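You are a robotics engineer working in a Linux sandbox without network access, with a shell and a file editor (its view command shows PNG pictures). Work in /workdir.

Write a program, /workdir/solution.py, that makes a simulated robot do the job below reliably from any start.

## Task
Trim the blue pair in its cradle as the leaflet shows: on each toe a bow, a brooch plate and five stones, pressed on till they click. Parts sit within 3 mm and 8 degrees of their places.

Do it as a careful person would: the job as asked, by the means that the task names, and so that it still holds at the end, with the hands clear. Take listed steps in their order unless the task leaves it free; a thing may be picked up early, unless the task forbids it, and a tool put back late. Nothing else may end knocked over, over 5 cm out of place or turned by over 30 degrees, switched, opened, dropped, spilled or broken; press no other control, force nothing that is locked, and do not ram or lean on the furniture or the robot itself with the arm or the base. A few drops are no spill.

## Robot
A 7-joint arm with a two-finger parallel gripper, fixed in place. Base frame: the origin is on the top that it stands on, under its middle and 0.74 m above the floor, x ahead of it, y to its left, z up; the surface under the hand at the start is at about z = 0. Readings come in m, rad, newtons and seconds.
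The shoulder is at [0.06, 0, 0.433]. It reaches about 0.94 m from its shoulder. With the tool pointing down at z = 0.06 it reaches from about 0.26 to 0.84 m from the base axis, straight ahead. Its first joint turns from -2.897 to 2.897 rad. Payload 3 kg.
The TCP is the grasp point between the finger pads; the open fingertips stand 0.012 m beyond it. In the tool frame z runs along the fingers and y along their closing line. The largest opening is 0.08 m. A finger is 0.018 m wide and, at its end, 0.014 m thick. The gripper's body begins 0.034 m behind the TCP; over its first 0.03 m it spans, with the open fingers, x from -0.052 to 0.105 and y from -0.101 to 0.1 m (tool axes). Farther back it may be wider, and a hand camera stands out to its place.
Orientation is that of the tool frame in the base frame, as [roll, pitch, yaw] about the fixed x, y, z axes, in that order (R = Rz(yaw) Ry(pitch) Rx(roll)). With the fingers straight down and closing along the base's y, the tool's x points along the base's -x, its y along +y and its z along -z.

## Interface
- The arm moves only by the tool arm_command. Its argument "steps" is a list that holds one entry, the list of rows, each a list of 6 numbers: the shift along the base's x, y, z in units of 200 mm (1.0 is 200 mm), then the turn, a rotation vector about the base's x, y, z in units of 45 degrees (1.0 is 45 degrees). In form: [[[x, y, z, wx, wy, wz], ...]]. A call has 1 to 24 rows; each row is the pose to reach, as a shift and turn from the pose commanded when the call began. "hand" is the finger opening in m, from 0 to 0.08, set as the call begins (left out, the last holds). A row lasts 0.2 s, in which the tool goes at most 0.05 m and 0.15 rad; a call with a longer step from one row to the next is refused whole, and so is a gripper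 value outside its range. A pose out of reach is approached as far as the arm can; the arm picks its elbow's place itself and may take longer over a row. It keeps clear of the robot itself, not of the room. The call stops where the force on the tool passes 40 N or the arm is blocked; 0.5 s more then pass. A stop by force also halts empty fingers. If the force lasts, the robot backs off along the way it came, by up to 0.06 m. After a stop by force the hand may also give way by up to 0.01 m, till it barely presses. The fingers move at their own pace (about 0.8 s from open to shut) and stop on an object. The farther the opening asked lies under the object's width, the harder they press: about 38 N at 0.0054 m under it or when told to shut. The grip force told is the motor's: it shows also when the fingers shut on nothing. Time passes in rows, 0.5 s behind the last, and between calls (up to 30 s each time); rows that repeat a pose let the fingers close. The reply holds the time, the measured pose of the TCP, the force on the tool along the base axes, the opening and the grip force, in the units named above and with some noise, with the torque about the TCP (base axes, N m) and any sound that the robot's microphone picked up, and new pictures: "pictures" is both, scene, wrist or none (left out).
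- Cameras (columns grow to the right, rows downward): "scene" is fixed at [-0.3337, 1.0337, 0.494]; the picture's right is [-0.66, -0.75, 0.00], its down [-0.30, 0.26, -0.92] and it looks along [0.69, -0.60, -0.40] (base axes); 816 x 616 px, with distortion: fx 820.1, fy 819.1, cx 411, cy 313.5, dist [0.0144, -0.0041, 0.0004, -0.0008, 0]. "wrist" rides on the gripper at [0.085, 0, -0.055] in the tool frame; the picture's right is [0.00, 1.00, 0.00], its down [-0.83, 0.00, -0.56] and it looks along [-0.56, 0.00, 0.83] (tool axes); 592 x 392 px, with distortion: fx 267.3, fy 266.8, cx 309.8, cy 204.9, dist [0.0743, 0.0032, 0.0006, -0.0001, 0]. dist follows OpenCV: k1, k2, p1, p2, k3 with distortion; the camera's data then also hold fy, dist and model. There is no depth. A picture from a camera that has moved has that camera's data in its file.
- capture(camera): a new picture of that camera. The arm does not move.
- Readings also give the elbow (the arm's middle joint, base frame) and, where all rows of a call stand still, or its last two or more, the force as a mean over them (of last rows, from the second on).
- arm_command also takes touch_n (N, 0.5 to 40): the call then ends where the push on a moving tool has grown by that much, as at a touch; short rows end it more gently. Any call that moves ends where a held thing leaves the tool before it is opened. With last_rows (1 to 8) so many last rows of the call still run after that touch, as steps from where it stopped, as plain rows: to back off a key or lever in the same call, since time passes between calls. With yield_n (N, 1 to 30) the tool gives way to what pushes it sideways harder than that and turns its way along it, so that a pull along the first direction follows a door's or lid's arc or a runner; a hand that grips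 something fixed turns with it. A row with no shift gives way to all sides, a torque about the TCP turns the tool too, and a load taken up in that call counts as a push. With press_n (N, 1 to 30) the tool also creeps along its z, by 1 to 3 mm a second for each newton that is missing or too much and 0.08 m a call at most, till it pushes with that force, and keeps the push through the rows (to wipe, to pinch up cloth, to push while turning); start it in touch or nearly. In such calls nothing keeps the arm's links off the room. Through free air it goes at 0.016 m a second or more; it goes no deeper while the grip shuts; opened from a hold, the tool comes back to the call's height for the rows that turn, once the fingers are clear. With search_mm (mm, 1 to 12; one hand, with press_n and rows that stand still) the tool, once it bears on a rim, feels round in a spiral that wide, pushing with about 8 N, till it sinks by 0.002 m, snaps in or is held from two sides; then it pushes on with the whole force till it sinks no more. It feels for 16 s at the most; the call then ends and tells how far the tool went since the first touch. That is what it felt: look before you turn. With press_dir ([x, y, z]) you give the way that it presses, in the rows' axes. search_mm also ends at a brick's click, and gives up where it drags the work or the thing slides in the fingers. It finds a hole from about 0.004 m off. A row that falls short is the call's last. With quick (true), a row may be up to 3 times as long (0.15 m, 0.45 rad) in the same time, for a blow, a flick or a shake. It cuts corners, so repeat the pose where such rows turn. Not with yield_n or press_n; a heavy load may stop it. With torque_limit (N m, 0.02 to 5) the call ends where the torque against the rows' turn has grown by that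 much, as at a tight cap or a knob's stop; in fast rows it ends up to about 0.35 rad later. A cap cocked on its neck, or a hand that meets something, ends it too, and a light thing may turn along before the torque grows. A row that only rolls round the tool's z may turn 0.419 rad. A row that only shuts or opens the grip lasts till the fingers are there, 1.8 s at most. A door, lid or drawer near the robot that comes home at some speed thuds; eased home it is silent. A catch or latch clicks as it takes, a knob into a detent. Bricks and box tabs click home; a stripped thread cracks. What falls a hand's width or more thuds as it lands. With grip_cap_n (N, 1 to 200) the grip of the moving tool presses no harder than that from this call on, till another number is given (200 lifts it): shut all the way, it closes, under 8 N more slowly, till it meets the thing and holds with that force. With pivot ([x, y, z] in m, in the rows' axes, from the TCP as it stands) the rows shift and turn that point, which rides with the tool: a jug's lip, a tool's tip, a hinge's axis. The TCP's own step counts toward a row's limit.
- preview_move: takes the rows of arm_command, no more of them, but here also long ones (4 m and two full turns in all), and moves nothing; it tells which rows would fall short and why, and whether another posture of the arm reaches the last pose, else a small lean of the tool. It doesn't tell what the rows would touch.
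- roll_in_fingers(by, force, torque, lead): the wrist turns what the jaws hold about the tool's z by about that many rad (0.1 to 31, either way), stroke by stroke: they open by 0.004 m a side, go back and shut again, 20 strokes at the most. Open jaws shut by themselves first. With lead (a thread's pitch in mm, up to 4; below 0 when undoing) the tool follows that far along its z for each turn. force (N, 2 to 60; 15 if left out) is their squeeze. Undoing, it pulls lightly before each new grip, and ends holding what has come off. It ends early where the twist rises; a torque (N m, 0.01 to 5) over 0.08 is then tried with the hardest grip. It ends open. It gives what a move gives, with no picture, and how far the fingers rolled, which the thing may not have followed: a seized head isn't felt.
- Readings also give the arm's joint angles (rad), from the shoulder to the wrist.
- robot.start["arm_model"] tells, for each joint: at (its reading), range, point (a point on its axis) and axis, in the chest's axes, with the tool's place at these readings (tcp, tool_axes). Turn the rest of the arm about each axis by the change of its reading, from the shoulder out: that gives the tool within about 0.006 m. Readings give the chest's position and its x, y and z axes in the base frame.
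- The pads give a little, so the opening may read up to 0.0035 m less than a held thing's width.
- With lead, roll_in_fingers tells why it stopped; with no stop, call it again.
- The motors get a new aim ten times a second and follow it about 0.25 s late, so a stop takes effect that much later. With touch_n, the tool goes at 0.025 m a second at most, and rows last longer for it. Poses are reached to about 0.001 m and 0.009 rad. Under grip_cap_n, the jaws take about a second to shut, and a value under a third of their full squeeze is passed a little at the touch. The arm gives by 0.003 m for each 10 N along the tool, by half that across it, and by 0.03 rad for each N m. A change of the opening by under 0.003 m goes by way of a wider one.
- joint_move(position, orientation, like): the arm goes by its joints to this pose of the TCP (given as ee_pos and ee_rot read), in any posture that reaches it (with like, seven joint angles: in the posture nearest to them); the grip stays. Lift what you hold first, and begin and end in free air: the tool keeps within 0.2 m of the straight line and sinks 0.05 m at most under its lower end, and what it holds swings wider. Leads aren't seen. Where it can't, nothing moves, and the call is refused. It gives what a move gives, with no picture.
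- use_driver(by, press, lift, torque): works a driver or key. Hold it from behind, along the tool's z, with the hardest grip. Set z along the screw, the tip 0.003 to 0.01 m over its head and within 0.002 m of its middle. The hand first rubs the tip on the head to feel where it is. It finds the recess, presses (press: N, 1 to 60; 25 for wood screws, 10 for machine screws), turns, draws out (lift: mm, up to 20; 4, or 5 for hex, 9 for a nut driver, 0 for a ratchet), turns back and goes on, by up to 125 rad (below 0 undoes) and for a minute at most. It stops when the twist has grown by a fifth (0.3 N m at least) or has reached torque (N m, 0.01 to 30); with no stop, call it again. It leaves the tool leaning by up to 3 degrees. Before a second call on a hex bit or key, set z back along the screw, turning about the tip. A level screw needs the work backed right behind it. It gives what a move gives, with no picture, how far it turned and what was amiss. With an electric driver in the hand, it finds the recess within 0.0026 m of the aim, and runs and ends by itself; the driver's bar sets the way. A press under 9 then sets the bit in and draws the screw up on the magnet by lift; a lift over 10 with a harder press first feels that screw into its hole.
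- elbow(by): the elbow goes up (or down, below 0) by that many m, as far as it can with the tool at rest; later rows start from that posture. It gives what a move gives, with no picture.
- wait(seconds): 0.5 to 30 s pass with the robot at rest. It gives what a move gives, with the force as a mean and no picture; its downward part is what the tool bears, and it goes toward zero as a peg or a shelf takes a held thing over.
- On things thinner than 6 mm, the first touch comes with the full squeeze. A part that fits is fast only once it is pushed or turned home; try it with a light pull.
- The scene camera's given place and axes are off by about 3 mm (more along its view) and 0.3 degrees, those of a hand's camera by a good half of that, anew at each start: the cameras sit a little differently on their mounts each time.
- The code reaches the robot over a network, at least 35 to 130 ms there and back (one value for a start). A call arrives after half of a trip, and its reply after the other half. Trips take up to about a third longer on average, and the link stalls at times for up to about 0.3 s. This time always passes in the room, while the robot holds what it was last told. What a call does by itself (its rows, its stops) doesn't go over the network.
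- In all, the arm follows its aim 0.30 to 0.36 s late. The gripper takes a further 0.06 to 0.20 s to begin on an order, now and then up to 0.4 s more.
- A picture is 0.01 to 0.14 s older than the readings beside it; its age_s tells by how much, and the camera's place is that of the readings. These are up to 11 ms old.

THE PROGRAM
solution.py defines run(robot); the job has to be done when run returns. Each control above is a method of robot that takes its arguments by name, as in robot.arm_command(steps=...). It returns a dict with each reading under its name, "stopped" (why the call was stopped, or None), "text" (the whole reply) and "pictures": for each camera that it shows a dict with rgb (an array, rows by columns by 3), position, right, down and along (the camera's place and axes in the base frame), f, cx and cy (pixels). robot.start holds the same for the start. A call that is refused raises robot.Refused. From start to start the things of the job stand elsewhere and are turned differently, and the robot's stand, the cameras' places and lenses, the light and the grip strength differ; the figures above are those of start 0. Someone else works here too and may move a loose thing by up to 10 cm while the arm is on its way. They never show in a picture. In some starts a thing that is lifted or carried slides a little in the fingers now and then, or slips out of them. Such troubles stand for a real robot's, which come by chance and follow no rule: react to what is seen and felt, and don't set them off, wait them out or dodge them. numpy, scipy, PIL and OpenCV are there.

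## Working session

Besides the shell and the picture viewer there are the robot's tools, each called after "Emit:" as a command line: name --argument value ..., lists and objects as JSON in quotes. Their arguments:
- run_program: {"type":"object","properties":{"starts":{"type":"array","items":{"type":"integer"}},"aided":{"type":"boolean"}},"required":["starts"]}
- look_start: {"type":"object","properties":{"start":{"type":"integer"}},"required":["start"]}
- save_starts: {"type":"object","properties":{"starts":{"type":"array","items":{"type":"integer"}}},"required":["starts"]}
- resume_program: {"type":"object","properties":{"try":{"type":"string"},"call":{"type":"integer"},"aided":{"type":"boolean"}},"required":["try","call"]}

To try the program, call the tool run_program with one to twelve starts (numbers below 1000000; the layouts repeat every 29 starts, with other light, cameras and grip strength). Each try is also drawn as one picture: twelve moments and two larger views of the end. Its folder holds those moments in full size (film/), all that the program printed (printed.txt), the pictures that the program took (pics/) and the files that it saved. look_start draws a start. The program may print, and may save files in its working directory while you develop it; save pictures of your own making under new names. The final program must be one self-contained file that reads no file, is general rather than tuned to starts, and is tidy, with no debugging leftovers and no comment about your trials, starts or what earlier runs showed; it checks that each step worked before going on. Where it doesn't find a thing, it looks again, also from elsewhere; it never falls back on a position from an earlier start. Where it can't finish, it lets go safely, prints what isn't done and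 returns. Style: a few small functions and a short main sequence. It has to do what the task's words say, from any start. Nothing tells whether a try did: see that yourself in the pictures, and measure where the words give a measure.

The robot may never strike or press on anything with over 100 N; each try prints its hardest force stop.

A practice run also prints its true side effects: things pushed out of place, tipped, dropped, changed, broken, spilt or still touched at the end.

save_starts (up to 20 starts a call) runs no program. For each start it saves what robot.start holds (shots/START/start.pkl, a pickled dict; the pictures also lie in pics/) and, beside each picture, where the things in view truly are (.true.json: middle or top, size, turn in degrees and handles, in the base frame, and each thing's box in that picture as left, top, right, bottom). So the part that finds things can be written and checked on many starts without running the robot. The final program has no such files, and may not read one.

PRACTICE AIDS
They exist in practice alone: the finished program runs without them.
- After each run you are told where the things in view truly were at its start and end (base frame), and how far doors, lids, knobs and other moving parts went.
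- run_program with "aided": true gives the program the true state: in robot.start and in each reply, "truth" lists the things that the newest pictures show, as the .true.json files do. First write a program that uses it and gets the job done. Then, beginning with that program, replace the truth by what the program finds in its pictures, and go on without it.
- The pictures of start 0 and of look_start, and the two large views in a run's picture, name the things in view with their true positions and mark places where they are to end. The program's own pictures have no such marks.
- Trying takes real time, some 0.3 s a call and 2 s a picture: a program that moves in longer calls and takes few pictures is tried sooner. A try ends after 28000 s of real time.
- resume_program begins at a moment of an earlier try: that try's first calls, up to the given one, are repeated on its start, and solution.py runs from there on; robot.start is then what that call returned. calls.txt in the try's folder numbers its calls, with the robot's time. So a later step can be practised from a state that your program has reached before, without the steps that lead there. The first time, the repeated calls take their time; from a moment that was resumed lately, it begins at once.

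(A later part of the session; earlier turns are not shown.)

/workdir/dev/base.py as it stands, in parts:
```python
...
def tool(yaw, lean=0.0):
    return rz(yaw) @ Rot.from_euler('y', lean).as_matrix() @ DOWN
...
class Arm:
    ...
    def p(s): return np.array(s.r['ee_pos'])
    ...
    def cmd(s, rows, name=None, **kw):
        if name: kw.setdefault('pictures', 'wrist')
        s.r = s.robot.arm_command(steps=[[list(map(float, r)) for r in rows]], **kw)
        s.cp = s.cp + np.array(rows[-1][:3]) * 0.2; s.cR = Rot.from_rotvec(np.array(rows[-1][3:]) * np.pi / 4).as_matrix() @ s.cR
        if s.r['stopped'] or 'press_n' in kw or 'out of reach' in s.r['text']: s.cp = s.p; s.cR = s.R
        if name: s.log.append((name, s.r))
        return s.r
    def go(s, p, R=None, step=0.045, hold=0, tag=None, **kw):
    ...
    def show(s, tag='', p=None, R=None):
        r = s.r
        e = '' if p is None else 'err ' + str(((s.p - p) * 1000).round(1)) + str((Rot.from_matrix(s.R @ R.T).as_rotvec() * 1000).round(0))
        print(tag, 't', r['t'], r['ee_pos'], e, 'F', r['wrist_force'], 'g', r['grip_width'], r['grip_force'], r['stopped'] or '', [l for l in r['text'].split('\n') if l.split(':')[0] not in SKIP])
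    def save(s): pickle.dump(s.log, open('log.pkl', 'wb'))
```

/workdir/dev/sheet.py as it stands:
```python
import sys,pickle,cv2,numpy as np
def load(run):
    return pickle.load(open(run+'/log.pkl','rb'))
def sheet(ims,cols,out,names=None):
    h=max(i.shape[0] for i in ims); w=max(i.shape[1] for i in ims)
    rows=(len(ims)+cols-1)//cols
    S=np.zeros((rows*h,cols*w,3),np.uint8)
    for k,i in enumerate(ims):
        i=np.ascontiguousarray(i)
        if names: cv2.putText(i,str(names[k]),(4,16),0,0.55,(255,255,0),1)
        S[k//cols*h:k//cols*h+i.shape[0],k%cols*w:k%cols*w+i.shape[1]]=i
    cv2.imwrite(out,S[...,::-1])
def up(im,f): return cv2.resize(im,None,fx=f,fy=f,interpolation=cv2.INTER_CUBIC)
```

Emit:
run_program --starts '[7,22,36]' --aided true

```text
start 7: the program ran to its end; ended at 29 s after 20 calls; force stops 0; side effects: none; picture: runs/005_start7/film.png
truly, at the start (base frame, m): shoe cradle middle [0.375, 0.22, 0.027], turned -90.0 degrees; blue left shoe middle [0.369, -0.115, 0.063], turned 90.0 degrees; blue right shoe middle [0.368, 0.0, 0.063], turned 90.0 degrees; white bow middle [0.23, 0.58, 0.024], turned -90.0 degrees; gold brooch plate middle [0.373, 0.58, 0.025], turned -90.0 degrees; white bow middle [0.298, 0.58, 0.024], turned -90.0 degrees; gold brooch plate middle [0.447, 0.58, 0.025], turned -90.0 degrees; pink stone middle [0.244, 0.436, 0.015], turned 21.0 degrees; pink stone middle [0.186, 0.432, 0.015], turned -121.0 degrees; pink stone middle [0.468, 0.474, 0.015], turned 28.0 degrees; pink stone middle [0.43, 0.396, 0.015], turned 67.0 degrees; green centre stone middle [0.473, 0.408, 0.018], turned -95.0 degrees; pink stone middle [0.494, 0.366, 0.015], turned -116.0 degrees; pink stone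 middle [0.186, 0.27, 0.015], turned -10.0 degrees; pink stone middle [0.298, 0.366, 0.015], turned -128.0 degrees; pink stone middle [0.22, 0.658, 0.015], turned 112.0 degrees
truly, at the end (base frame, m): shoe cradle middle [0.375, 0.22, 0.027], turned -90.0 degrees; blue left shoe middle [0.369, -0.115, 0.063], turned 90.0 degrees; blue right shoe middle [0.371, 0.276, 0.081], turned 90.0 degrees; white bow middle [0.23, 0.58, 0.024], turned -90.0 degrees; gold brooch plate middle [0.373, 0.58, 0.025], turned -90.0 degrees; white bow middle [0.298, 0.58, 0.024], turned -90.0 degrees; gold brooch plate middle [0.447, 0.58, 0.025], turned -90.0 degrees; pink stone middle [0.244, 0.436, 0.015], turned 21.0 degrees; pink stone middle [0.186, 0.432, 0.015], turned -121.0 degrees; pink stone middle [0.468, 0.474, 0.015], turned 28.0 degrees; pink stone middle [0.43, 0.396, 0.015], turned 67.0 degrees; green centre stone middle [0.473, 0.408, 0.018], turned -95.0 degrees; pink stone middle [0.494, 0.366, 0.015], turned -116.0 degrees; pink stone middle [0.186, 0.27, 0.015], turned -10.0 degrees; pink stone middle [0.298, 0.366, 0.015], turned -128.0 degrees; pink stone middle [0.22, 0.658, 0.015], turned 112.0 degrees
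0.065 0.0  []
hold t 4.5 [0.4005, -0.0007, 0.1203] err [ 0.5 -0.7  0.3][0. 0. 2.] F [0.3, 0.4, -0.3] g 0.065 0.2  ['mean force: [-0.04, 0.2, -0.07]']
hold t 5.5 [0.4006, -0.0007, 0.1203] err [ 0.6 -0.7  0.3][0. 0. 2.] F [0.4, -0.3, 0.3] g 0.065 0.0  ['mean force: [0.18, 0.19, 0.41]']
small[0.0005, 0, 0] t 6.4 [0.4005, -0.0007, 0.1203] err [ 0.  -0.7  0.3][0. 0. 2.] F [-0.5, -0.3, 0.6] g 0.065 0.0  []
small[0.0005, 0, 0] t 7.4 [0.4003, -0.0007, 0.1193] err [-0.7 -0.7 -0.7][0. 0. 1.] F [0.4, 0.6, 0.2] g 0.065 0.1  []
small[0, 0.0005, 0] t 8.4 [0.4003, -0.0007, 0.1194] err [-0.7 -1.2 -0.6][0. 0. 1.] F [-0.1, 0.0, 0.6] g 0.065 0.0  []
small[0, 0.0005, 0] t 9.3 [0.4007, 0.0004, 0.1195] err [-0.3 -0.6 -0.5][0. 0. 1.] F [0.0, -0.1, -0.1] g 0.065 0.1  []
small[-0.001, 0, 0] t 10.3 [0.4007, 0.0004, 0.1195] err [ 0.7 -0.6 -0.5][0. 0. 1.] F [0.6, 0.3, 0.2] g 0.065 0.2  []
small[0, -0.001, 0] t 11.3 [0.4, -0.0001, 0.1193] err [ 0.  -0.1 -0.7][0. 0. 1.] F [-0.5, -0.6, 0.4] g 0.065 0.1  []
small[0, 0, -0.005] t 12.2 [0.3999, 0.0001, 0.1154] err [-0.1  0.1  0.4][0. 0. 2.] F [0.2, 0.0, 0.4] g 0.065 0.1  []
pre t 13.2 [0.4009, 0.0015, 0.0795] err [ 0.9 -0.5 -0.5][-2.  2.  2.] F [0.3, -0.4, 0.0] g 0.065 0.0  []
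down t 15.5 [0.3998, 0.0021, 0.0406] err [-0.2  0.1 -1.4][0. 0. 1.] F [-0.7, -1.6, 0.8] g 0.065 0.0  []
shut t 17.5 [0.3995, 0.0014, 0.0407] err [-0.5 -0.6 -1.3][0. 0. 1.] F [-0.3, 0.0, 0.2] g 0.0499 44.5  ['mean force: [0.01, 0.39, 0.81]']
lift t 19.5 [0.3995, 0.0007, 0.1434] err [-0.5 -1.3  1.4][0. 0. 1.] F [0.8, -0.9, -2.1] g 0.0499 43.5  ['mean force: [-0.36, -0.3, -1.57]']
over t 22.1 [0.4023, 0.2799, 0.0985] err [ 0.   0.4 -1.5][0. 0. 1.] F [0.6, 0.3, -1.1] g 0.0499 44.0  ['mean force: [0.3, 0.65, -2.09]']
set t 24.5 [0.4017, 0.2796, 0.0656] err [-0.6  0.1 10.6][0. 0. 1.] F [1.6, 0.4, -2.6] g 0.0499 43.9 stopped in row 2: the force on the tool changed by as much as was asked; the commanded pose now lies on the row's line, as far along as the tool got ["stopped in row 2: the force on the tool changed by as much as was asked; the commanded pose now lies on the row's line, as far along as the tool got"]
open t 26.3 [0.4022, 0.2791, 0.0658] err [ 0.5 -0.5  0.2][0. 0. 1.] F [-0.4, 0.6, 0.4] g 0.0646 0.2  ['mean force: [0.01, 0.08, 0.1]']
up t 27.5 [0.4018, 0.2802, 0.1468] err [0.1 0.6 1.2][ 0. -2.  1.] F [-0.2, 0.4, 0.4] g 0.0646 0.1  []
look t 28.7 [0.3601, 0.2786, 0.198] err [ 0.1  1.1 -2. ][ 0. -2.  1.] F [0.0, -1.2, 0.3] g 0.0646 0.1  []
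real 55.597296476364136

start 22: the program ran to its end; ended at 27 s after 20 calls; force stops 0; side effects: none; picture: runs/005_start22/film.png
truly, at the start (base frame, m): shoe cradle middle [0.375, 0.22, 0.027], turned -90.0 degrees; blue left shoe middle [0.369, -0.115, 0.063], turned 90.0 degrees; blue right shoe middle [0.368, 0.0, 0.063], turned 90.0 degrees; white bow middle [0.23, 0.58, 0.024], turned -90.0 degrees; gold brooch plate middle [0.373, 0.58, 0.025], turned -90.0 degrees; white bow middle [0.298, 0.58, 0.024], turned -90.0 degrees; gold brooch plate middle [0.447, 0.58, 0.025], turned -90.0 degrees; pink stone middle [0.157, 0.514, 0.015], turned 128.0 degrees; pink stone middle [0.456, 0.418, 0.015], turned 130.0 degrees; pink stone middle [0.428, 0.64, 0.015], turned 129.0 degrees; pink stone middle [0.516, 0.5, 0.015], turned -1.0 degrees; green centre stone middle [0.283, 0.067, 0.018], turned -15.0 degrees; pink stone middle [0.519, 0.369, 0.015], turned -27.0 degrees; pink stone middle [0.16, 0.415, 0.015], turned -179.0 degrees; pink stone middle [0.241, 0.657, 0.015], turned -131.0 degrees; pink stone middle [0.359, 0.426, 0.015], turned 64.0 degrees
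truly, at the end (base frame, m): shoe cradle middle [0.375, 0.22, 0.027], turned -90.0 degrees; blue left shoe middle [0.369, -0.115, 0.063], turned 90.0 degrees; blue right shoe middle [0.371, 0.276, 0.081], turned 90.0 degrees; white bow middle [0.23, 0.58, 0.024], turned -90.0 degrees; gold brooch plate middle [0.373, 0.58, 0.025], turned -90.0 degrees; white bow middle [0.298, 0.58, 0.024], turned -90.0 degrees; gold brooch plate middle [0.447, 0.58, 0.025], turned -90.0 degrees; pink stone middle [0.157, 0.514, 0.015], turned 128.0 degrees; pink stone middle [0.456, 0.418, 0.015], turned 130.0 degrees; pink stone middle [0.428, 0.64, 0.015], turned 129.0 degrees; pink stone middle [0.516, 0.5, 0.015], turned -1.0 degrees; green centre stone middle [0.283, 0.067, 0.018], turned -15.0 degrees; pink stone middle [0.519, 0.369, 0.015], turned -27.0 degrees; pink stone middle [0.16, 0.415, 0.015], turned -179.0 degrees; pink stone middle [0.241, 0.657, 0.015], turned -131.0 degrees; pink stone middle [0.359, 0.426, 0.015], turned 64.0 degrees
1 -1.1  0.8][-1. -0.  2.] F [1.7, -0.1, 0.1] g 0.0648 0.0  ['mean force: [-0.08, 0.13, 0.15]']
hold t 4.6 [0.399, -0.001, 0.1208] err [-1.  -1.   0.8][-1. -0.  2.] F [-0.2, 0.7, 0.3] g 0.0648 0.0  ['mean force: [-0.08, -0.07, -0.51]']
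small[0.0005, 0, 0] t 5.5 [0.4007, -0.001, 0.121] err [ 0.2 -1.   1. ][-1.  2.  2.] F [-0.9, 0.0, 0.0] g 0.0648 0.1  []
small[0.0005, 0, 0] t 6.4 [0.4007, -0.0011, 0.121] err [-0.3 -1.1  1. ][-1. -0.  2.] F [0.4, -0.3, 0.1] g 0.0648 0.0  []
small[0, 0.0005, 0] t 7.3 [0.4007, 0.0003, 0.1209] err [-0.3 -0.2  0.9][-1. -0.  2.] F [-0.9, 0.1, 0.0] g 0.0648 0.0  []
small[0, 0.0005, 0] t 8.2 [0.401, 0.0003, 0.1198] err [ 0.  -0.7 -0.2][-1. -0.  2.] F [0.0, -0.3, -0.3] g 0.0648 0.1  []
small[-0.001, 0, 0] t 9.1 [0.3993, 0.0005, 0.1196] err [-0.7 -0.5 -0.4][-1. -0.  2.] F [-0.3, -0.2, 0.3] g 0.0648 0.1  []
small[0, -0.001, 0] t 9.9 [0.3998, -0.0003, 0.1198] err [-0.2 -0.3 -0.2][-1. -0.  2.] F [-0.7, 0.2, 0.1] g 0.0648 0.1  []
small[0, 0, -0.005] t 10.8 [0.3995, 0.0005, 0.1145] err [-0.5  0.5 -0.5][-1.  2.  2.] F [0.7, 0.1, 0.3] g 0.0648 0.0  []
pre t 11.7 [0.4006, 0.0016, 0.0797] err [ 0.6 -0.4 -0.3][-1.  2.  2.] F [0.3, 0.2, -0.2] g 0.0648 0.0  []
down t 13.9 [0.4007, 0.0036, 0.0407] err [ 0.7  1.6 -1.3][-1.  2.  2.] F [-0.7, -0.8, -0.4] g 0.0648 0.0  []
shut t 15.9 [0.4007, 0.0035, 0.0407] err [ 0.7  1.5 -1.3][-1.  2. -1.] F [0.7, 0.5, 0.5] g 0.0501 21.0  ['mean force: [0.07, -0.01, 0.09]']
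lift t 17.8 [0.3988, 0.0036, 0.1407] err [-1.2  1.6 -1.3][-1.  2.  2.] F [0.4, -0.2, -2.3] g 0.0501 20.6  ['mean force: [-0.49, -0.08, -1.43]']
over t 20.3 [0.4011, 0.2806, 0.0996] err [-1.2  1.1 -0.4][-1.  2.  2.] F [0.3, 0.8, -1.8] g 0.0501 20.7  ['mean force: [0.24, 0.77, -2.11]']
set t 23.0 [0.4034, 0.2796, 0.0587] err [1.1 0.1 3.7][-1.  2. -1.] F [0.5, 0.0, -2.2] g 0.0496 20.8 stopped in row 2: the force on the tool changed by as much as was asked; the commanded pose now lies on the row's line, as far along as the tool got ["stopped in row 2: the force on the tool changed by as much as was asked; the commanded pose now lies on the row's line, as far along as the tool got"]
open t 24.3 [0.4026, 0.2791, 0.0586] err [-0.8 -0.5 -0.1][-1.  2. -1.] F [0.0, -0.4, 0.9] g 0.0648 0.1  ['mean force: [-0.2, -0.07, 0.13]']
up t 25.4 [0.4014, 0.2794, 0.1379] err [-2.  -0.2 -0.8][-1.  0. -1.] F [0.0, 0.5, 0.2] g 0.0648 0.1  []
look t 26.5 [0.3599, 0.2776, 0.1983] err [-0.1  0.1 -1.7][ 4. -6. -1.] F [-0.2, 1.1, -0.5] g 0.0648 0.0  []
real 56.73326015472412

start 36: the program ran to its end; ended at 28 s after 20 calls; force stops 0; side effects: none; picture: runs/005_start36/film.png
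truly, at the start (base frame, m): shoe cradle middle [0.375, 0.22, 0.027], turned -90.0 degrees; blue left shoe middle [0.368, -0.115, 0.063], turned 90.0 degrees; blue right shoe middle [0.368, 0.0, 0.063], turned 90.0 degrees; white bow middle [0.23, 0.58, 0.024], turned -90.0 degrees; gold brooch plate middle [0.373, 0.58, 0.025], turned -90.0 degrees; white bow middle [0.298, 0.58, 0.024], turned -90.0 degrees; gold brooch plate middle [0.447, 0.58, 0.025], turned -90.0 degrees; pink stone middle [0.244, 0.436, 0.015], turned 21.0 degrees; pink stone middle [0.186, 0.432, 0.015], turned -121.0 degrees; pink stone middle [0.468, 0.474, 0.015], turned 28.0 degrees; pink stone middle [0.43, 0.396, 0.015], turned 67.0 degrees; green centre stone middle [0.473, 0.408, 0.018], turned -95.0 degrees; pink stone middle [0.494, 0.366, 0.015], turned -116.0 degrees; pink stone middle [0.186, 0.27, 0.015], turned -10.0 degrees; pink stone middle [0.298, 0.366, 0.015], turned -128.0 degrees; pink stone middle [0.22, 0.658, 0.015], turned 112.0 degrees
truly, at the end (base frame, m): shoe cradle middle [0.375, 0.22, 0.027], turned -90.0 degrees; blue left shoe middle [0.368, -0.115, 0.063], turned 90.0 degrees; blue right shoe middle [0.371, 0.276, 0.081], turned 90.0 degrees; white bow middle [0.23, 0.58, 0.024], turned -90.0 degrees; gold brooch plate middle [0.373, 0.58, 0.025], turned -90.0 degrees; white bow middle [0.298, 0.58, 0.024], turned -90.0 degrees; gold brooch plate middle [0.447, 0.58, 0.025], turned -90.0 degrees; pink stone middle [0.244, 0.436, 0.015], turned 21.0 degrees; pink stone middle [0.186, 0.432, 0.015], turned -121.0 degrees; pink stone middle [0.468, 0.474, 0.015], turned 28.0 degrees; pink stone middle [0.43, 0.396, 0.015], turned 67.0 degrees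; green centre stone middle [0.473, 0.408, 0.018], turned -95.0 degrees; pink stone middle [0.494, 0.366, 0.015], turned -116.0 degrees; pink stone middle [0.186, 0.27, 0.015], turned -10.0 degrees; pink stone middle [0.298, 0.366, 0.015], turned -128.0 degrees; pink stone middle [0.22, 0.658, 0.015], turned 112.0 degrees
0.1212] err [2.  0.8 1.2][ 1. -0. -1.] F [-0.3, 0.1, -0.2] g 0.0649 0.0  ['mean force: [-0.03, 0.35, -0.38]']
hold t 4.8 [0.402, 0.0008, 0.1212] err [2.  0.8 1.2][ 1. -0. -1.] F [0.0, -0.4, 0.4] g 0.0649 0.0  ['mean force: [-0.11, -0.13, 0.05]']
small[0.0005, 0, 0] t 5.8 [0.402, 0.0008, 0.1212] err [1.5 0.8 1.2][ 1. -0. -1.] F [-0.2, -0.4, -0.2] g 0.0649 0.0  []
small[0.0005, 0, 0] t 6.7 [0.402, 0.0009, 0.1202] err [1.  0.9 0.2][ 1. -0. -1.] F [0.0, 0.7, -0.5] g 0.0649 0.0  []
small[0, 0.0005, 0] t 7.7 [0.4019, 0.0009, 0.1201] err [0.9 0.4 0.1][ 1. -0. -1.] F [0.3, 0.2, 0.4] g 0.0649 0.1  []
small[0, 0.0005, 0] t 8.6 [0.4019, 0.0009, 0.1201] err [ 0.9 -0.1  0.1][ 1. -0. -1.] F [-0.1, 0.9, -0.1] g 0.0649 0.0  []
small[-0.001, 0, 0] t 9.6 [0.4005, 0.0008, 0.1202] err [ 0.5 -0.2  0.2][ 1. -0. -1.] F [-0.5, -1.0, 0.3] g 0.0649 0.1  []
small[0, -0.001, 0] t 10.5 [0.4005, -0.0006, 0.1201] err [ 0.5 -0.6  0.1][ 1. -0. -1.] F [-0.3, 0.8, 0.5] g 0.0649 0.0  []
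small[0, 0, -0.005] t 11.4 [0.4005, -0.0008, 0.1148] err [ 0.5 -0.8 -0.2][ 1. -0. -1.] F [-1.3, -0.5, 0.4] g 0.0649 0.1  []
pre t 12.4 [0.4002, 0.0024, 0.0797] err [ 0.2  0.4 -0.3][ 1.  2. -1.] F [-0.2, 0.2, 0.6] g 0.0649 0.1  []
down t 14.7 [0.4009, 0.0028, 0.0412] err [ 0.9  0.8 -0.8][ 1. -0. -1.] F [0.1, 0.3, 0.2] g 0.0649 0.1  []
shut t 16.8 [0.4009, 0.003, 0.0412] err [ 0.9  1.  -0.8][-2.  0. -1.] F [-0.2, 0.3, 0.1] g 0.0499 25.1  ['mean force: [0.12, 0.19, 0.2]']
lift t 18.8 [0.4021, 0.001, 0.1391] err [ 2.1 -1.  -2.9][ 1. -0. -1.] F [-0.2, -0.3, -1.1] g 0.0499 24.8  ['mean force: [-0.09, -0.21, -1.59]']
over t 21.4 [0.4032, 0.2803, 0.0992] err [ 0.9  0.8 -0.8][ 1. -0. -1.] F [0.0, -0.4, -1.5] g 0.0499 25.3  ['mean force: [0.13, 0.81, -2.45]']
set t 24.1 [0.4036, 0.2802, 0.0591] err [1.3 0.7 4.1][ 1. -0. -1.] F [0.2, -0.2, -1.9] g 0.0499 24.7 stopped in row 2: the force on the tool changed by as much as was asked; the commanded pose now lies on the row's line, as far along as the tool got ["stopped in row 2: the force on the tool changed by as much as was asked; the commanded pose now lies on the row's line, as far along as the tool got"]
open t 25.7 [0.4035, 0.2802, 0.0591] err [-0.1  0.   0. ][ 1. -0. -1.] F [0.0, -0.9, 0.3] g 0.0647 0.1  ['mean force: [-0.13, -0.4, -0.09]']
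up t 26.8 [0.4044, 0.2804, 0.1401] err [0.8 0.2 1. ][ 1. -2. -1.] F [-0.3, 0.7, -0.1] g 0.0647 0.0  []
look t 28.1 [0.3618, 0.278, 0.2004] err [1.8 0.5 0.4][-2.  0. -1.] F [-0.5, 0.1, -1.0] g 0.0647 0.0  []
real 56.56355309486389
```

```bash
cd /workdir; ls -d runs/*; ls -la --time-style=full-iso runs/00[5-9]*/solution.py runs/00[5-9]*/log.pkl | cut -c30-; cat runs/005*/printed.txt
```

```text
runs/003_start7
runs/004_start7
runs/005_start22
runs/005_start36
runs/005_start7
2996 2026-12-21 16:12:40.665094471 +0000 runs/005_start22/log.pkl
3404 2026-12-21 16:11:41.596785199 +0000 runs/005_start22/solution.py
2975 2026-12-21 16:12:40.461094464 +0000 runs/005_start36/log.pkl
3404 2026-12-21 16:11:41.601052162 +0000 runs/005_start36/solution.py
2978 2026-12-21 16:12:39.833094443 +0000 runs/005_start7/log.pkl
3404 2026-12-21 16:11:42.159706459 +0000 runs/005_start7/solution.py
above t 1.7 [0.4, -0.0005, 0.2017] err [ 0.  -0.5  1.7][2. 2. 2.] F [0.7, -0.2, 0.3] g 0.0648 0.1  []
low t 2.8 [0.3992, -0.0009, 0.121] err [-0.8 -0.9  1. ][-1.  2.  2.] F [-0.3, 0.2, -0.2] g 0.0648 0.1  []
hold t 3.7 [0.3989, -0.0011, 0.1208] err [-1.1 -1.1  0.8][-1. -0.  2.] F [1.7, -0.1, 0.1] g 0.0648 0.0  ['mean force: [-0.08, 0.13, 0.15]']
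hold t 4.6 [0.399, -0.001, 0.1208] err [-1.  -1.   0.8][-1. -0.  2.] F [-0.2, 0.7, 0.3] g 0.0648 0.0  ['mean force: [-0.08, -0.07, -0.51]']
small[0.0005, 0, 0] t 5.5 [0.4007, -0.001, 0.121] err [ 0.2 -1.   1. ][-1.  2.  2.] F [-0.9, 0.0, 0.0] g 0.0648 0.1  []
small[0.0005, 0, 0] t 6.4 [0.4007, -0.0011, 0.121] err [-0.3 -1.1  1. ][-1. -0.  2.] F [0.4, -0.3, 0.1] g 0.0648 0.0  []
small[0, 0.0005, 0] t 7.3 [0.4007, 0.0003, 0.1209] err [-0.3 -0.2  0.9][-1. -0.  2.] F [-0.9, 0.1, 0.0] g 0.0648 0.0  []
small[0, 0.0005, 0] t 8.2 [0.401, 0.0003, 0.1198] err [ 0.  -0.7 -0.2][-1. -0.  2.] F [0.0, -0.3, -0.3] g 0.0648 0.1  []
small[-0.001, 0, 0] t 9.1 [0.3993, 0.0005, 0.1196] err [-0.7 -0.5 -0.4][-1. -0.  2.] F [-0.3, -0.2, 0.3] g 0.0648 0.1  []
small[0, -0.001, 0] t 9.9 [0.3998, -0.0003, 0.1198] err [-0.2 -0.3 -0.2][-1. -0.  2.] F [-0.7, 0.2, 0.1] g 0.0648 0.1  []
small[0, 0, -0.005] t 10.8 [0.3995, 0.0005, 0.1145] err [-0.5  0.5 -0.5][-1.  2.  2.] F [0.7, 0.1, 0.3] g 0.0648 0.0  []
pre t 11.7 [0.4006, 0.0016, 0.0797] err [ 0.6 -0.4 -0.3][-1.  2.  2.] F [0.3, 0.2, -0.2] g 0.0648 0.0  []
down t 13.9 [0.4007, 0.0036, 0.0407] err [ 0.7  1.6 -1.3][-1.  2.  2.] F [-0.7, -0.8, -0.4] g 0.0648 0.0  []
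shut t 15.9 [0.4007, 0.0035, 0.0407] err [ 0.7  1.5 -1.3][-1.  2. -1.] F [0.7, 0.5, 0.5] g 0.0501 21.0  ['mean force: [0.07, -0.01, 0.09]']
lift t 17.8 [0.3988, 0.0036, 0.1407] err [-1.2  1.6 -1.3][-1.  2.  2.] F [0.4, -0.2, -2.3] g 0.0501 20.6  ['mean force: [-0.49, -0.08, -1.43]']
over t 20.3 [0.4011, 0.2806, 0.0996] err [-1.2  1.1 -0.4][-1.  2.  2.] F [0.3, 0.8, -1.8] g 0.0501 20.7  ['mean force: [0.24, 0.77, -2.11]']
set t 23.0 [0.4034, 0.2796, 0.0587] err [1.1 0.1 3.7][-1.  2. -1.] F [0.5, 0.0, -2.2] g 0.0496 20.8 stopped in row 2: the force on the tool changed by as much as was asked; the commanded pose now lies on the row's line, as far along as the tool got ["stopped in row 2: the force on the tool changed by as much as was asked; the commanded pose now lies on the row's line, as far along as the tool got"]
open t 24.3 [0.4026, 0.2791, 0.0586] err [-0.8 -0.5 -0.1][-1.  2. -1.] F [0.0, -0.4, 0.9] g 0.0648 0.1  ['mean force: [-0.2, -0.07, 0.13]']
up t 25.4 [0.4014, 0.2794, 0.1379] err [-2.  -0.2 -0.8][-1.  0. -1.] F [0.0, 0.5, 0.2] g 0.0648 0.1  []
look t 26.5 [0.3599, 0.2776, 0.1983] err [-0.1  0.1 -1.7][ 4. -6. -1.] F [-0.2, 1.1, -0.5] g 0.0648 0.0  []
real 56.73326015472412
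above t 1.8 [0.4007, 0.0002, 0.2014] err [0.7 0.2 1.4][2. 0. 2.] F [0.0, -0.1, 0.8] g 0.0649 0.1  []
low t 2.9 [0.4024, 0.0005, 0.1217] err [2.4 0.5 1.7][ 1. -0. -1.] F [-0.4, -0.9, 0.3] g 0.0649 0.0  []
hold t 3.9 [0.402, 0.0008, 0.1212] err [2.  0.8 1.2][ 1. -0. -1.] F [-0.3, 0.1, -0.2] g 0.0649 0.0  ['mean force: [-0.03, 0.35, -0.38]']
hold t 4.8 [0.402, 0.0008, 0.1212] err [2.  0.8 1.2][ 1. -0. -1.] F [0.0, -0.4, 0.4] g 0.0649 0.0  ['mean force: [-0.11, -0.13, 0.05]']
small[0.0005, 0, 0] t 5.8 [0.402, 0.0008, 0.1212] err [1.5 0.8 1.2][ 1. -0. -1.] F [-0.2, -0.4, -0.2] g 0.0649 0.0  []
small[0.0005, 0, 0] t 6.7 [0.402, 0.0009, 0.1202] err [1.  0.9 0.2][ 1. -0. -1.] F [0.0, 0.7, -0.5] g 0.0649 0.0  []
small[0, 0.0005, 0] t 7.7 [0.4019, 0.0009, 0.1201] err [0.9 0.4 0.1][ 1. -0. -1.] F [0.3, 0.2, 0.4] g 0.0649 0.1  []
small[0, 0.0005, 0] t 8.6 [0.4019, 0.0009, 0.1201] err [ 0.9 -0.1  0.1][ 1. -0. -1.] F [-0.1, 0.9, -0.1] g 0.0649 0.0  []
small[-0.001, 0, 0] t 9.6 [0.4005, 0.0008, 0.1202] err [ 0.5 -0.2  0.2][ 1. -0. -1.] F [-0.5, -1.0, 0.3] g 0.0649 0.1  []
small[0, -0.001, 0] t 10.5 [0.4005, -0.0006, 0.1201] err [ 0.5 -0.6  0.1][ 1. -0. -1.] F [-0.3, 0.8, 0.5] g 0.0649 0.0  []
small[0, 0, -0.005] t 11.4 [0.4005, -0.0008, 0.1148] err [ 0.5 -0.8 -0.2][ 1. -0. -1.] F [-1.3, -0.5, 0.4] g 0.0649 0.1  []
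pre t 12.4 [0.4002, 0.0024, 0.0797] err [ 0.2  0.4 -0.3][ 1.  2. -1.] F [-0.2, 0.2, 0.6] g 0.0649 0.1  []
down t 14.7 [0.4009, 0.0028, 0.0412] err [ 0.9  0.8 -0.8][ 1. -0. -1.] F [0.1, 0.3, 0.2] g 0.0649 0.1  []
shut t 16.8 [0.4009, 0.003, 0.0412] err [ 0.9  1.  -0.8][-2.  0. -1.] F [-0.2, 0.3, 0.1] g 0.0499 25.1  ['mean force: [0.12, 0.19, 0.2]']
lift t 18.8 [0.4021, 0.001, 0.1391] err [ 2.1 -1.  -2.9][ 1. -0. -1.] F [-0.2, -0.3, -1.1] g 0.0499 24.8  ['mean force: [-0.09, -0.21, -1.59]']
over t 21.4 [0.4032, 0.2803, 0.0992] err [ 0.9  0.8 -0.8][ 1. -0. -1.] F [0.0, -0.4, -1.5] g 0.0499 25.3  ['mean force: [0.13, 0.81, -2.45]']
set t 24.1 [0.4036, 0.2802, 0.0591] err [1.3 0.7 4.1][ 1. -0. -1.] F [0.2, -0.2, -1.9] g 0.0499 24.7 stopped in row 2: the force on the tool changed by as much as was asked; the commanded pose now lies on the row's line, as far along as the tool got ["stopped in row 2: the force on the tool changed by as much as was asked; the commanded pose now lies on the row's line, as far along as the tool got"]
open t 25.7 [0.4035, 0.2802, 0.0591] err [-0.1  0.   0. ][ 1. -0. -1.] F [0.0, -0.9, 0.3] g 0.0647 0.1  ['mean force: [-0.13, -0.4, -0.09]']
up t 26.8 [0.4044, 0.2804, 0.1401] err [0.8 0.2 1. ][ 1. -2. -1.] F [-0.3, 0.7, -0.1] g 0.0647 0.0  []
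look t 28.1 [0.3618, 0.278, 0.2004] err [1.8 0.5 0.4][-2.  0. -1.] F [-0.5, 0.1, -1.0] g 0.0647 0.0  []
real 56.56355309486389
above t 2.4 [0.4003, -0.0011, 0.1989] err [ 0.3 -1.1 -1.1][2. 0. 2.] F [0.4, -0.3, -0.1] g 0.065 0.1  []
low t 3.5 [0.4006, -0.0006, 0.1204] err [ 0.6 -0.6  0.4][0. 0. 2.] F [-0.8, 0.7, 0.1] g 0.065 0.0  []
hold t 4.5 [0.4005, -0.0007, 0.1203] err [ 0.5 -0.7  0.3][0. 0. 2.] F [0.3, 0.4, -0.3] g 0.065 0.2  ['mean force: [-0.04, 0.2, -0.07]']
hold t 5.5 [0.4006, -0.0007, 0.1203] err [ 0.6 -0.7  0.3][0. 0. 2.] F [0.4, -0.3, 0.3] g 0.065 0.0  ['mean force: [0.18, 0.19, 0.41]']
small[0.0005, 0, 0] t 6.4 [0.4005, -0.0007, 0.1203] err [ 0.  -0.7  0.3][0. 0. 2.] F [-0.5, -0.3, 0.6] g 0.065 0.0  []
small[0.0005, 0, 0] t 7.4 [0.4003, -0.0007, 0.1193] err [-0.7 -0.7 -0.7][0. 0. 1.] F [0.4, 0.6, 0.2] g 0.065 0.1  []
small[0, 0.0005, 0] t 8.4 [0.4003, -0.0007, 0.1194] err [-0.7 -1.2 -0.6][0. 0. 1.] F [-0.1, 0.0, 0.6] g 0.065 0.0  []
small[0, 0.0005, 0] t 9.3 [0.4007, 0.0004, 0.1195] err [-0.3 -0.6 -0.5][0. 0. 1.] F [0.0, -0.1, -0.1] g 0.065 0.1  []
small[-0.001, 0, 0] t 10.3 [0.4007, 0.0004, 0.1195] err [ 0.7 -0.6 -0.5][0. 0. 1.] F [0.6, 0.3, 0.2] g 0.065 0.2  []
small[0, -0.001, 0] t 11.3 [0.4, -0.0001, 0.1193] err [ 0.  -0.1 -0.7][0. 0. 1.] F [-0.5, -0.6, 0.4] g 0.065 0.1  []
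small[0, 0, -0.005] t 12.2 [0.3999, 0.0001, 0.1154] err [-0.1  0.1  0.4][0. 0. 2.] F [0.2, 0.0, 0.4] g 0.065 0.1  []
pre t 13.2 [0.4009, 0.0015, 0.0795] err [ 0.9 -0.5 -0.5][-2.  2.  2.] F [0.3, -0.4, 0.0] g 0.065 0.0  []
down t 15.5 [0.3998, 0.0021, 0.0406] err [-0.2  0.1 -1.4][0. 0. 1.] F [-0.7, -1.6, 0.8] g 0.065 0.0  []
shut t 17.5 [0.3995, 0.0014, 0.0407] err [-0.5 -0.6 -1.3][0. 0. 1.] F [-0.3, 0.0, 0.2] g 0.0499 44.5  ['mean force: [0.01, 0.39, 0.81]']
lift t 19.5 [0.3995, 0.0007, 0.1434] err [-0.5 -1.3  1.4][0. 0. 1.] F [0.8, -0.9, -2.1] g 0.0499 43.5  ['mean force: [-0.36, -0.3, -1.57]']
over t 22.1 [0.4023, 0.2799, 0.0985] err [ 0.   0.4 -1.5][0. 0. 1.] F [0.6, 0.3, -1.1] g 0.0499 44.0  ['mean force: [0.3, 0.65, -2.09]']
set t 24.5 [0.4017, 0.2796, 0.0656] err [-0.6  0.1 10.6][0. 0. 1.] F [1.6, 0.4, -2.6] g 0.0499 43.9 stopped in row 2: the force on the tool changed by as much as was asked; the commanded pose now lies on the row's line, as far along as the tool got ["stopped in row 2: the force on the tool changed by as much as was asked; the commanded pose now lies on the row's line, as far along as the tool got"]
open t 26.3 [0.4022, 0.2791, 0.0658] err [ 0.5 -0.5  0.2][0. 0. 1.] F [-0.4, 0.6, 0.4] g 0.0646 0.2  ['mean force: [0.01, 0.08, 0.1]']
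up t 27.5 [0.4018, 0.2802, 0.1468] err [0.1 0.6 1.2][ 0. -2.  1.] F [-0.2, 0.4, 0.4] g 0.0646 0.1  []
look t 28.7 [0.3601, 0.2786, 0.198] err [ 0.1  1.1 -2. ][ 0. -2.  1.] F [0.0, -1.2, 0.3] g 0.0646 0.1  []
real 55.597296476364136
```

```bash
cd /workdir; python3 -c "
import sys; sys.path.insert(0,'dev')
from sheet import *
L=load('runs/005_start22')
ims=[L[i][1]['pictures']['wrist']['rgb'] for i in (0,2,4)]
ims+=[up(L[i][1]['pictures']['scene']['rgb'][y:y+196,x:x+296],2) for i,x,y in ((0,400,150),(2,330,160),(4,330,200))]
sheet(ims,3,'v/a.png')
"
```

```text
(no output)
```

View /workdir/v/a.png

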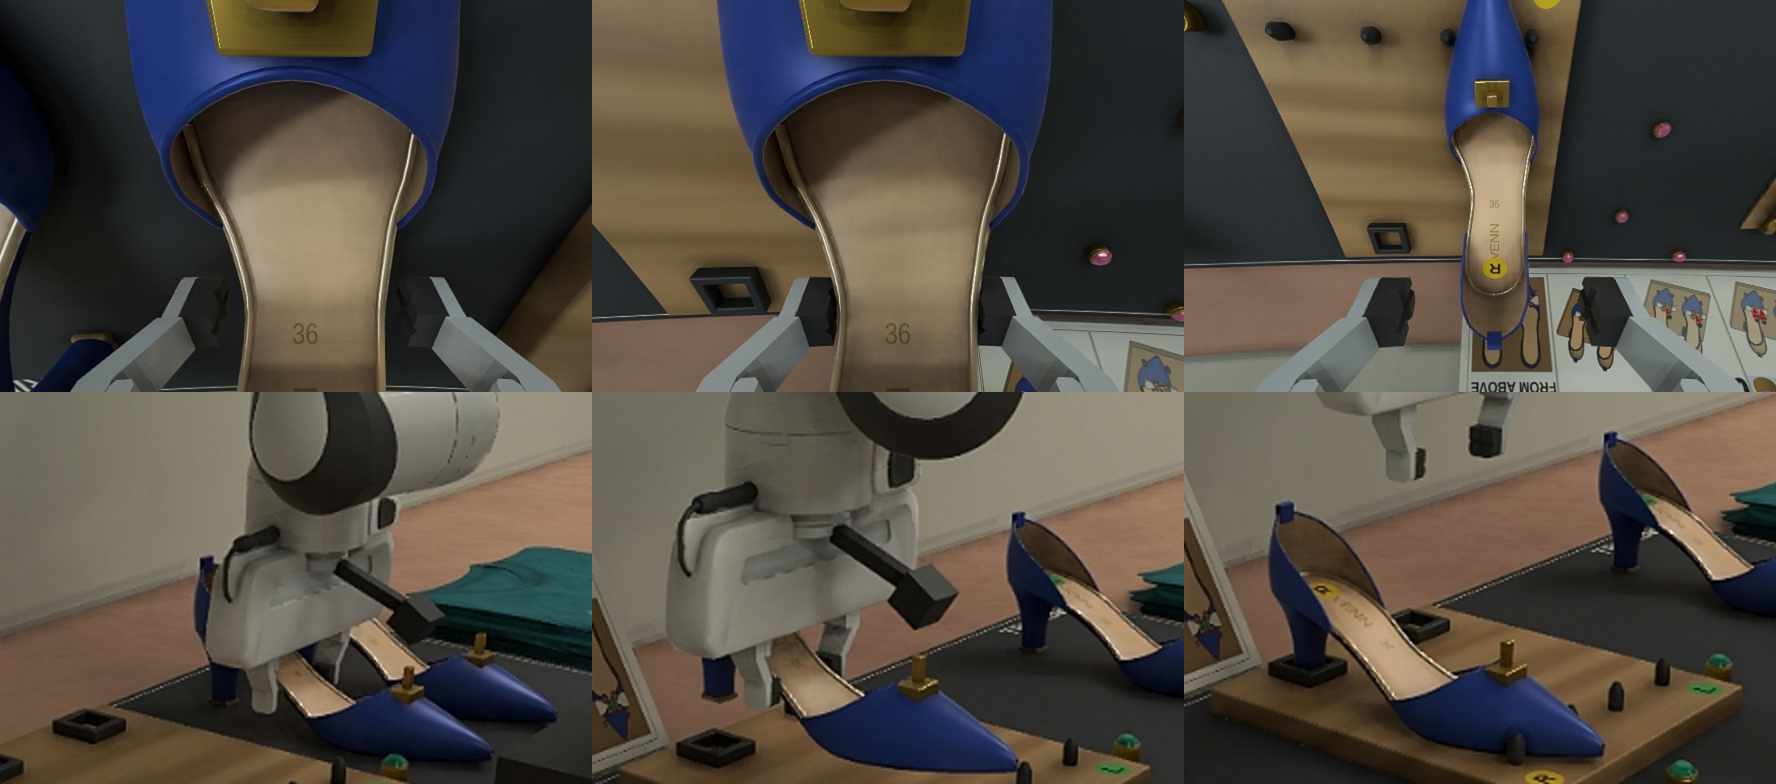

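```bash
cd /workdir; cat > dev/e4.py <<'EOF'
def run(robot):
    a = Arm(robot)
    H = 0.16
    def over(p, R, z, **kw):
        if np.linalg.norm(a.cp[:2] - p[:2]) > 0.03:
            a.go([a.cp[0], a.cp[1], H]); a.go([p[0], p[1], H], R, hand=kw.pop('hand', None) or a.r['grip_width'] if a.r['grip_force'] < 5 else 0.0)
        a.go([p[0], p[1], z], R, **kw)
    def truth(n):
        print('   ', [(t['name'], t['centre'], t['yaw'], t['tilt']) for t in a.r.get('truth', []) if np.hypot(t['centre'][0] - 0.33, t['centre'][1] - 0.276) < 0.05 and 'cradle' not in t['name']])
    post = np.array([0.315, 0.276])
    def cycle(nm, src, R, zt, hand, dst, R2, z2, off):
        over(src, R, zt + 0.02, hand=hand, tag=nm + ' pre')
        a.go([*src, zt - 0.004], R, touch_n=2, step=0.005, tag='touch')
        a.go(a.cp + [0, 0, 0.001], R, hand=0.0, hold=3, tag='shut', name=nm + ' shut')
        over(dst + off, R2, z2 + 0.006, tag='hover', name=nm + ' hover'); truth(nm)
        a.go([*(dst + off), z2 - 0.012], R2, touch_n=2, step=0.003, tag='touch')
        a.cmd([[0] * 6] * 3, press_n=15, search_mm=4, name=nm + ' searched'); a.show('search'); truth(nm)
        a.go(a.cp, R2, hand=hand, hold=2, tag='open')
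        a.go(a.cp + [0, 0, 0.03], R2, name=nm + ' done', pictures='both'); truth(nm)
    R = tool(np.pi / 2)
    cycle('bow', np.array([0.298, 0.58]), R, 0.033, 0.03, post, R, 0.0865 + 0.013, [0.001, 0.001])
    cycle('plate', np.array([0.373, 0.58]), R, 0.033, 0.055, post, R, 0.0865 + 0.013, [-0.001, 0.001])
    R = tool(np.pi / 4)
    cycle('pink', np.array([0.359, 0.426]), R, 0.021, 0.022, post + [0.012, 0.012], R, 0.085 + 0.013, [0.0, 0.0])
    a.save()
EOF
cat dev/base.py dev/e4.py > solution.py
```

```text
(no output)
```

Emit:
resume_program --try "runs/005_start22" --call 20 --aided true

```text
start 22: the program ran to its end; ended at 105 s after 36 calls; force stops 0; side effects: none; picture: runs/006_start22/film.png
truly, at the start (base frame, m): shoe cradle middle [0.375, 0.22, 0.027], turned -90.0 degrees; blue left shoe middle [0.369, -0.115, 0.063], turned 90.0 degrees; blue right shoe middle [0.368, 0.0, 0.063], turned 90.0 degrees; white bow middle [0.23, 0.58, 0.024], turned -90.0 degrees; gold brooch plate middle [0.373, 0.58, 0.025], turned -90.0 degrees; white bow middle [0.298, 0.58, 0.024], turned -90.0 degrees; gold brooch plate middle [0.447, 0.58, 0.025], turned -90.0 degrees; pink stone middle [0.157, 0.514, 0.015], turned 128.0 degrees; pink stone middle [0.456, 0.418, 0.015], turned 130.0 degrees; pink stone middle [0.428, 0.64, 0.015], turned 129.0 degrees; pink stone middle [0.516, 0.5, 0.015], turned -1.0 degrees; green centre stone middle [0.283, 0.067, 0.018], turned -15.0 degrees; pink stone middle [0.519, 0.369, 0.015], turned -27.0 degrees; pink stone middle [0.16, 0.415, 0.015], turned -179.0 degrees; pink stone middle [0.241, 0.657, 0.015], turned -131.0 degrees; pink stone middle [0.359, 0.426, 0.015], turned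 64.0 degrees
truly, at the end (base frame, m): shoe cradle middle [0.374, 0.221, 0.027], turned -90.0 degrees; blue left shoe middle [0.369, -0.115, 0.063], turned 90.0 degrees; blue right shoe middle [0.373, 0.277, 0.081], turned 91.0 degrees; white bow middle [0.232, 0.582, 0.024], turned -90.0 degrees; gold brooch plate middle [0.317, 0.276, 0.082], turned -87.0 degrees; white bow middle [0.316, 0.277, 0.075], turned -85.0 degrees; gold brooch plate middle [0.449, 0.582, 0.025], turned -90.0 degrees; pink stone middle [0.157, 0.514, 0.015], turned 128.0 degrees; pink stone middle [0.456, 0.418, 0.015], turned 130.0 degrees; pink stone middle [0.428, 0.64, 0.015], turned 129.0 degrees; pink stone middle [0.516, 0.5, 0.015], turned -1.0 degrees; green centre stone middle [0.283, 0.067, 0.018], turned -15.0 degrees; pink stone middle [0.519, 0.369, 0.015], turned -27.0 degrees; pink stone middle [0.16, 0.415, 0.015], turned -179.0 degrees; pink stone middle [0.241, 0.657, 0.015], turned -131.0 degrees; pink stone middle [0.328, 0.289, 0.087], turned 61.0 degrees
373, 0.278, 0.081], 91.0, 0), ('gold brooch plate', [0.317, 0.278, 0.082], -90.0, 0), ('white bow', [0.316, 0.278, 0.075], -90.0, 0)]
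pink pre t 86.7 [0.3636, 0.4223, 0.0389] err [ 4.6 -3.7 -2.1][-7. -0. -2.] F [-0.3, -1.4, -0.2] g 0.0221 0.0  []
touch t 88.5 [0.3619, 0.4245, 0.0215] err [ 2.9 -1.5  4.5][-6. -2. -2.] F [0.3, 0.5, 0.5] g 0.022 0.1 stopped in row 5: the force on the tool changed by as much as was asked; the commanded pose now lies on the row's line, as far along as the tool got ["stopped in row 5: the force on the tool changed by as much as was asked; the commanded pose now lies on the row's line, as far along as the tool got"]
shut t 90.0 [0.362, 0.4244, 0.0214] err [ 0.1 -0.1 -1.1][ 0.  5. -2.] F [-0.4, 0.1, -0.2] g 0.012 21.3  ['mean force: [-0.16, 0.02, 0.21]']
hover t 94.1 [0.3243, 0.2884, 0.1045] err [-2.7  0.4  0.5][ 1.  1. -2.] F [-0.7, -0.7, 0.0] g 0.0119 21.2  []
    [('blue right shoe', [0.373, 0.278, 0.081], 91.0, 0), ('gold brooch plate', [0.317, 0.278, 0.082], -90.0, 0), ('white bow', [0.316, 0.278, 0.075], -90.0, 0), ('pink stone', [0.324, 0.288, 0.098], 62.0, 1)]
touch t 95.6 [0.3255, 0.2885, 0.0971] err [-1.5  0.5 11.1][ 1.  1. -2.] F [0.8, -0.1, 0.5] g 0.0119 21.2 stopped in row 4: the force on the tool changed by as much as was asked; the commanded pose now lies on the row's line, as far along as the tool got ["stopped in row 4: the force on the tool changed by as much as was asked; the commanded pose now lies on the row's line, as far along as the tool got"]
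search t 102.7 [0.3277, 0.2904, 0.0929]  F [-0.6, -0.8, 2.3] g 0.0119 21.1 stopped in row 3: it sank and bears again, or is held from two sides; the commanded pose is now the measured one ['mean force: [-0.27, -0.78, 8.12]', 'the tool went since the first touch: [0.0015, 0.0016, -0.0033]', 'heard: snap', 'stopped in row 3: it sank and bears again, or is held from two sides; the commanded pose is now the measured one']
    [('blue right shoe', [0.373, 0.277, 0.081], 91.0, 0), ('gold brooch plate', [0.316, 0.277, 0.082], -86.0, 0), ('white bow', [0.316, 0.277, 0.075], -85.0, 0), ('pink stone', [0.327, 0.29, 0.087], 63.0, 0)]
open t 104.0 [0.3277, 0.2904, 0.0928] err [ 0.   0.  -0.1][-0.  4. -2.] F [-0.5, 0.7, 0.2] g 0.0221 0.1  ['mean force: [0.12, -0.16, 0.27]']
    [('blue right shoe', [0.373, 0.277, 0.081], 91.0, 0), ('gold brooch plate', [0.317, 0.276, 0.082], -87.0, 0), ('white bow', [0.316, 0.277, 0.075], -85.0, 0), ('pink stone', [0.328, 0.289, 0.087], 61.0, 0)]
```

```bash
cd /workdir; sed 's/\["stopped.*//; s/; the commanded.*//; s/the force on the tool changed by as much as was asked/touch/' runs/006_start22/printed.txt | head -22; grep -n "search" runs/006_start22/printed.txt | head -2| cut -c150-; python3 -c "
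import sys; sys.path.insert(0,'dev')
from sheet import *
L=load('runs/006_start22')
ims=[up(L[i][1]['pictures']['wrist']['rgb'][190:392,190:430],1.8) for i in range(12)]
sheet(ims,4,'v/a.png',[l[0] for l in L])
"
```

```text
bow pre t 31.7 [0.2958, 0.5798, 0.0563] err [-2.2 -0.2  3.3][-3. -2.  2.] F [-0.3, 0.0, -0.3] g 0.0295 0.0  []
touch t 33.4 [0.2977, 0.5789, 0.0335] err [-0.3 -1.1  4.5][-2. -2.  4.] F [-0.2, -0.9, 1.0] g 0.0302 0.3  []
shut t 34.9 [0.297, 0.5795, 0.0332] err [-1.  -0.5  3.2][-1. -2.  2.] F [-0.5, -0.4, 0.5] g 0.0151 21.1  ['mean force: [-0.09, -0.1, 0.37]']
hover t 39.5 [0.3152, 0.2768, 0.1102] err [-0.8 -0.2  4.7][-2. -2.  3.] F [0.0, -0.1, -0.8] g 0.0151 21.4  []
    [('blue right shoe', [0.371, 0.276, 0.081], 90.0, 0), ('white bow', [0.315, 0.278, 0.101], -90.0, 0)]
touch t 41.2 [0.3154, 0.2765, 0.0989] err [-0.6 -0.5 11.4][-3. -2.  3.] F [0.7, -0.5, 0.4] g 0.0151 21.3 stopped in row 6: touch
search t 45.5 [0.3156, 0.2764, 0.0842]  F [-0.5, -0.6, 0.9] g 0.0151 20.7 stopped in row 3: it sank and bears again, or is held from two sides
    [('blue right shoe', [0.372, 0.277, 0.081], 90.0, 0), ('white bow', [0.316, 0.277, 0.075], -90.0, 0)]
open t 46.8 [0.3156, 0.2764, 0.0841] err [ 0.   0.  -0.1][ 0. -2.  2.] F [0.4, 0.0, -0.4] g 0.03 0.0  ['mean force: [0.17, -0.12, -0.03]']
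    [('blue right shoe', [0.372, 0.277, 0.081], 90.0, 0), ('white bow', [0.316, 0.277, 0.075], -90.0, 0)]
plate pre t 52.1 [0.3734, 0.5804, 0.0518] err [ 0.4  0.4 -1.2][-2. -2.  2.] F [0.5, -0.1, -0.2] g 0.0551 0.1  []
touch t 53.9 [0.3733, 0.5807, 0.0333] err [0.3 0.7 4.3][-0.  1.  2.] F [0.5, 0.7, -0.1] g 0.0551 0.1 stopped in row 5: touch
shut t 55.4 [0.3728, 0.5791, 0.0344] err [-0.5 -1.6  0.1][-0.  1.  2.] F [-0.3, -0.1, -0.2] g 0.037 20.8  ['mean force: [0.21, -0.24, 0.14]']
hover t 60.1 [0.3168, 0.2768, 0.1048] err [ 2.8 -0.2 -0.7][ 0. -2.  2.] F [0.0, 0.4, -0.3] g 0.037 20.2  []
    [('blue right shoe', [0.372, 0.277, 0.081], 90.0, 0), ('gold brooch plate', [0.317, 0.277, 0.096], -90.0, 0), ('white bow', [0.316, 0.277, 0.075], -90.0, 0)]
touch t 61.7 [0.3149, 0.2771, 0.0984] err [ 0.9  0.1 10.9][ 0. -2.  2.] F [0.4, -0.2, -0.1] g 0.037 21.1 stopped in row 5: touch
search t 80.0 [0.3171, 0.278, 0.0869]  F [-4.4, 0.2, 6.8] g 0.037 20.9  ['mean force: [0.74, -0.55, 7.38]', 'the tool went since the first touch: [0.0021, 0.0011, -0.003]']
    [('blue right shoe', [0.373, 0.278, 0.081], 91.0, 0), ('gold brooch plate', [0.317, 0.278, 0.082], -89.0, 0), ('white bow', [0.316, 0.278, 0.075], -90.0, 0)]
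open t 81.7 [0.3183, 0.2778, 0.0849] err [ 1.2 -0.2 -2. ][-4. -6. -9.] F [-0.7, -0.2, 0.4] g 0.0552 0.0  ['mean force: [0.25, 0.02, -0.42]']
    [('blue right shoe', [0.373, 0.278, 0.081], 91.0, 0), ('gold brooch plate', [0.317, 0.278, 0.082], -90.0, 0), ('white bow', [0.316, 0.278, 0.075], -90.0, 0)]
pink pre t 86.7 [0.3636, 0.4223, 0.0389] err [ 4.6 -3.7 -2.1][-7. -0. -2.] F [-0.3, -1.4, -0.2] g 0.0221 0.0  []
touch t 88.5 [0.3619, 0.4245, 0.0215] err [ 2.9 -1.5  4.5][-6. -2. -2.] F [0.3, 0.5, 0.5] g 0.022 0.1 stopped in row 5: touch
 commanded pose is now the measured one ['mean force: [-1.06, -2.05, 7.28]', 'the tool went since the first touch: [0.0002, -0.0004, -0.0145]', 'stopped in row 3: it sank and bears again, or is held from two sides; the commanded pose is now the measured one']
[0.0021, 0.0011, -0.003]']
```

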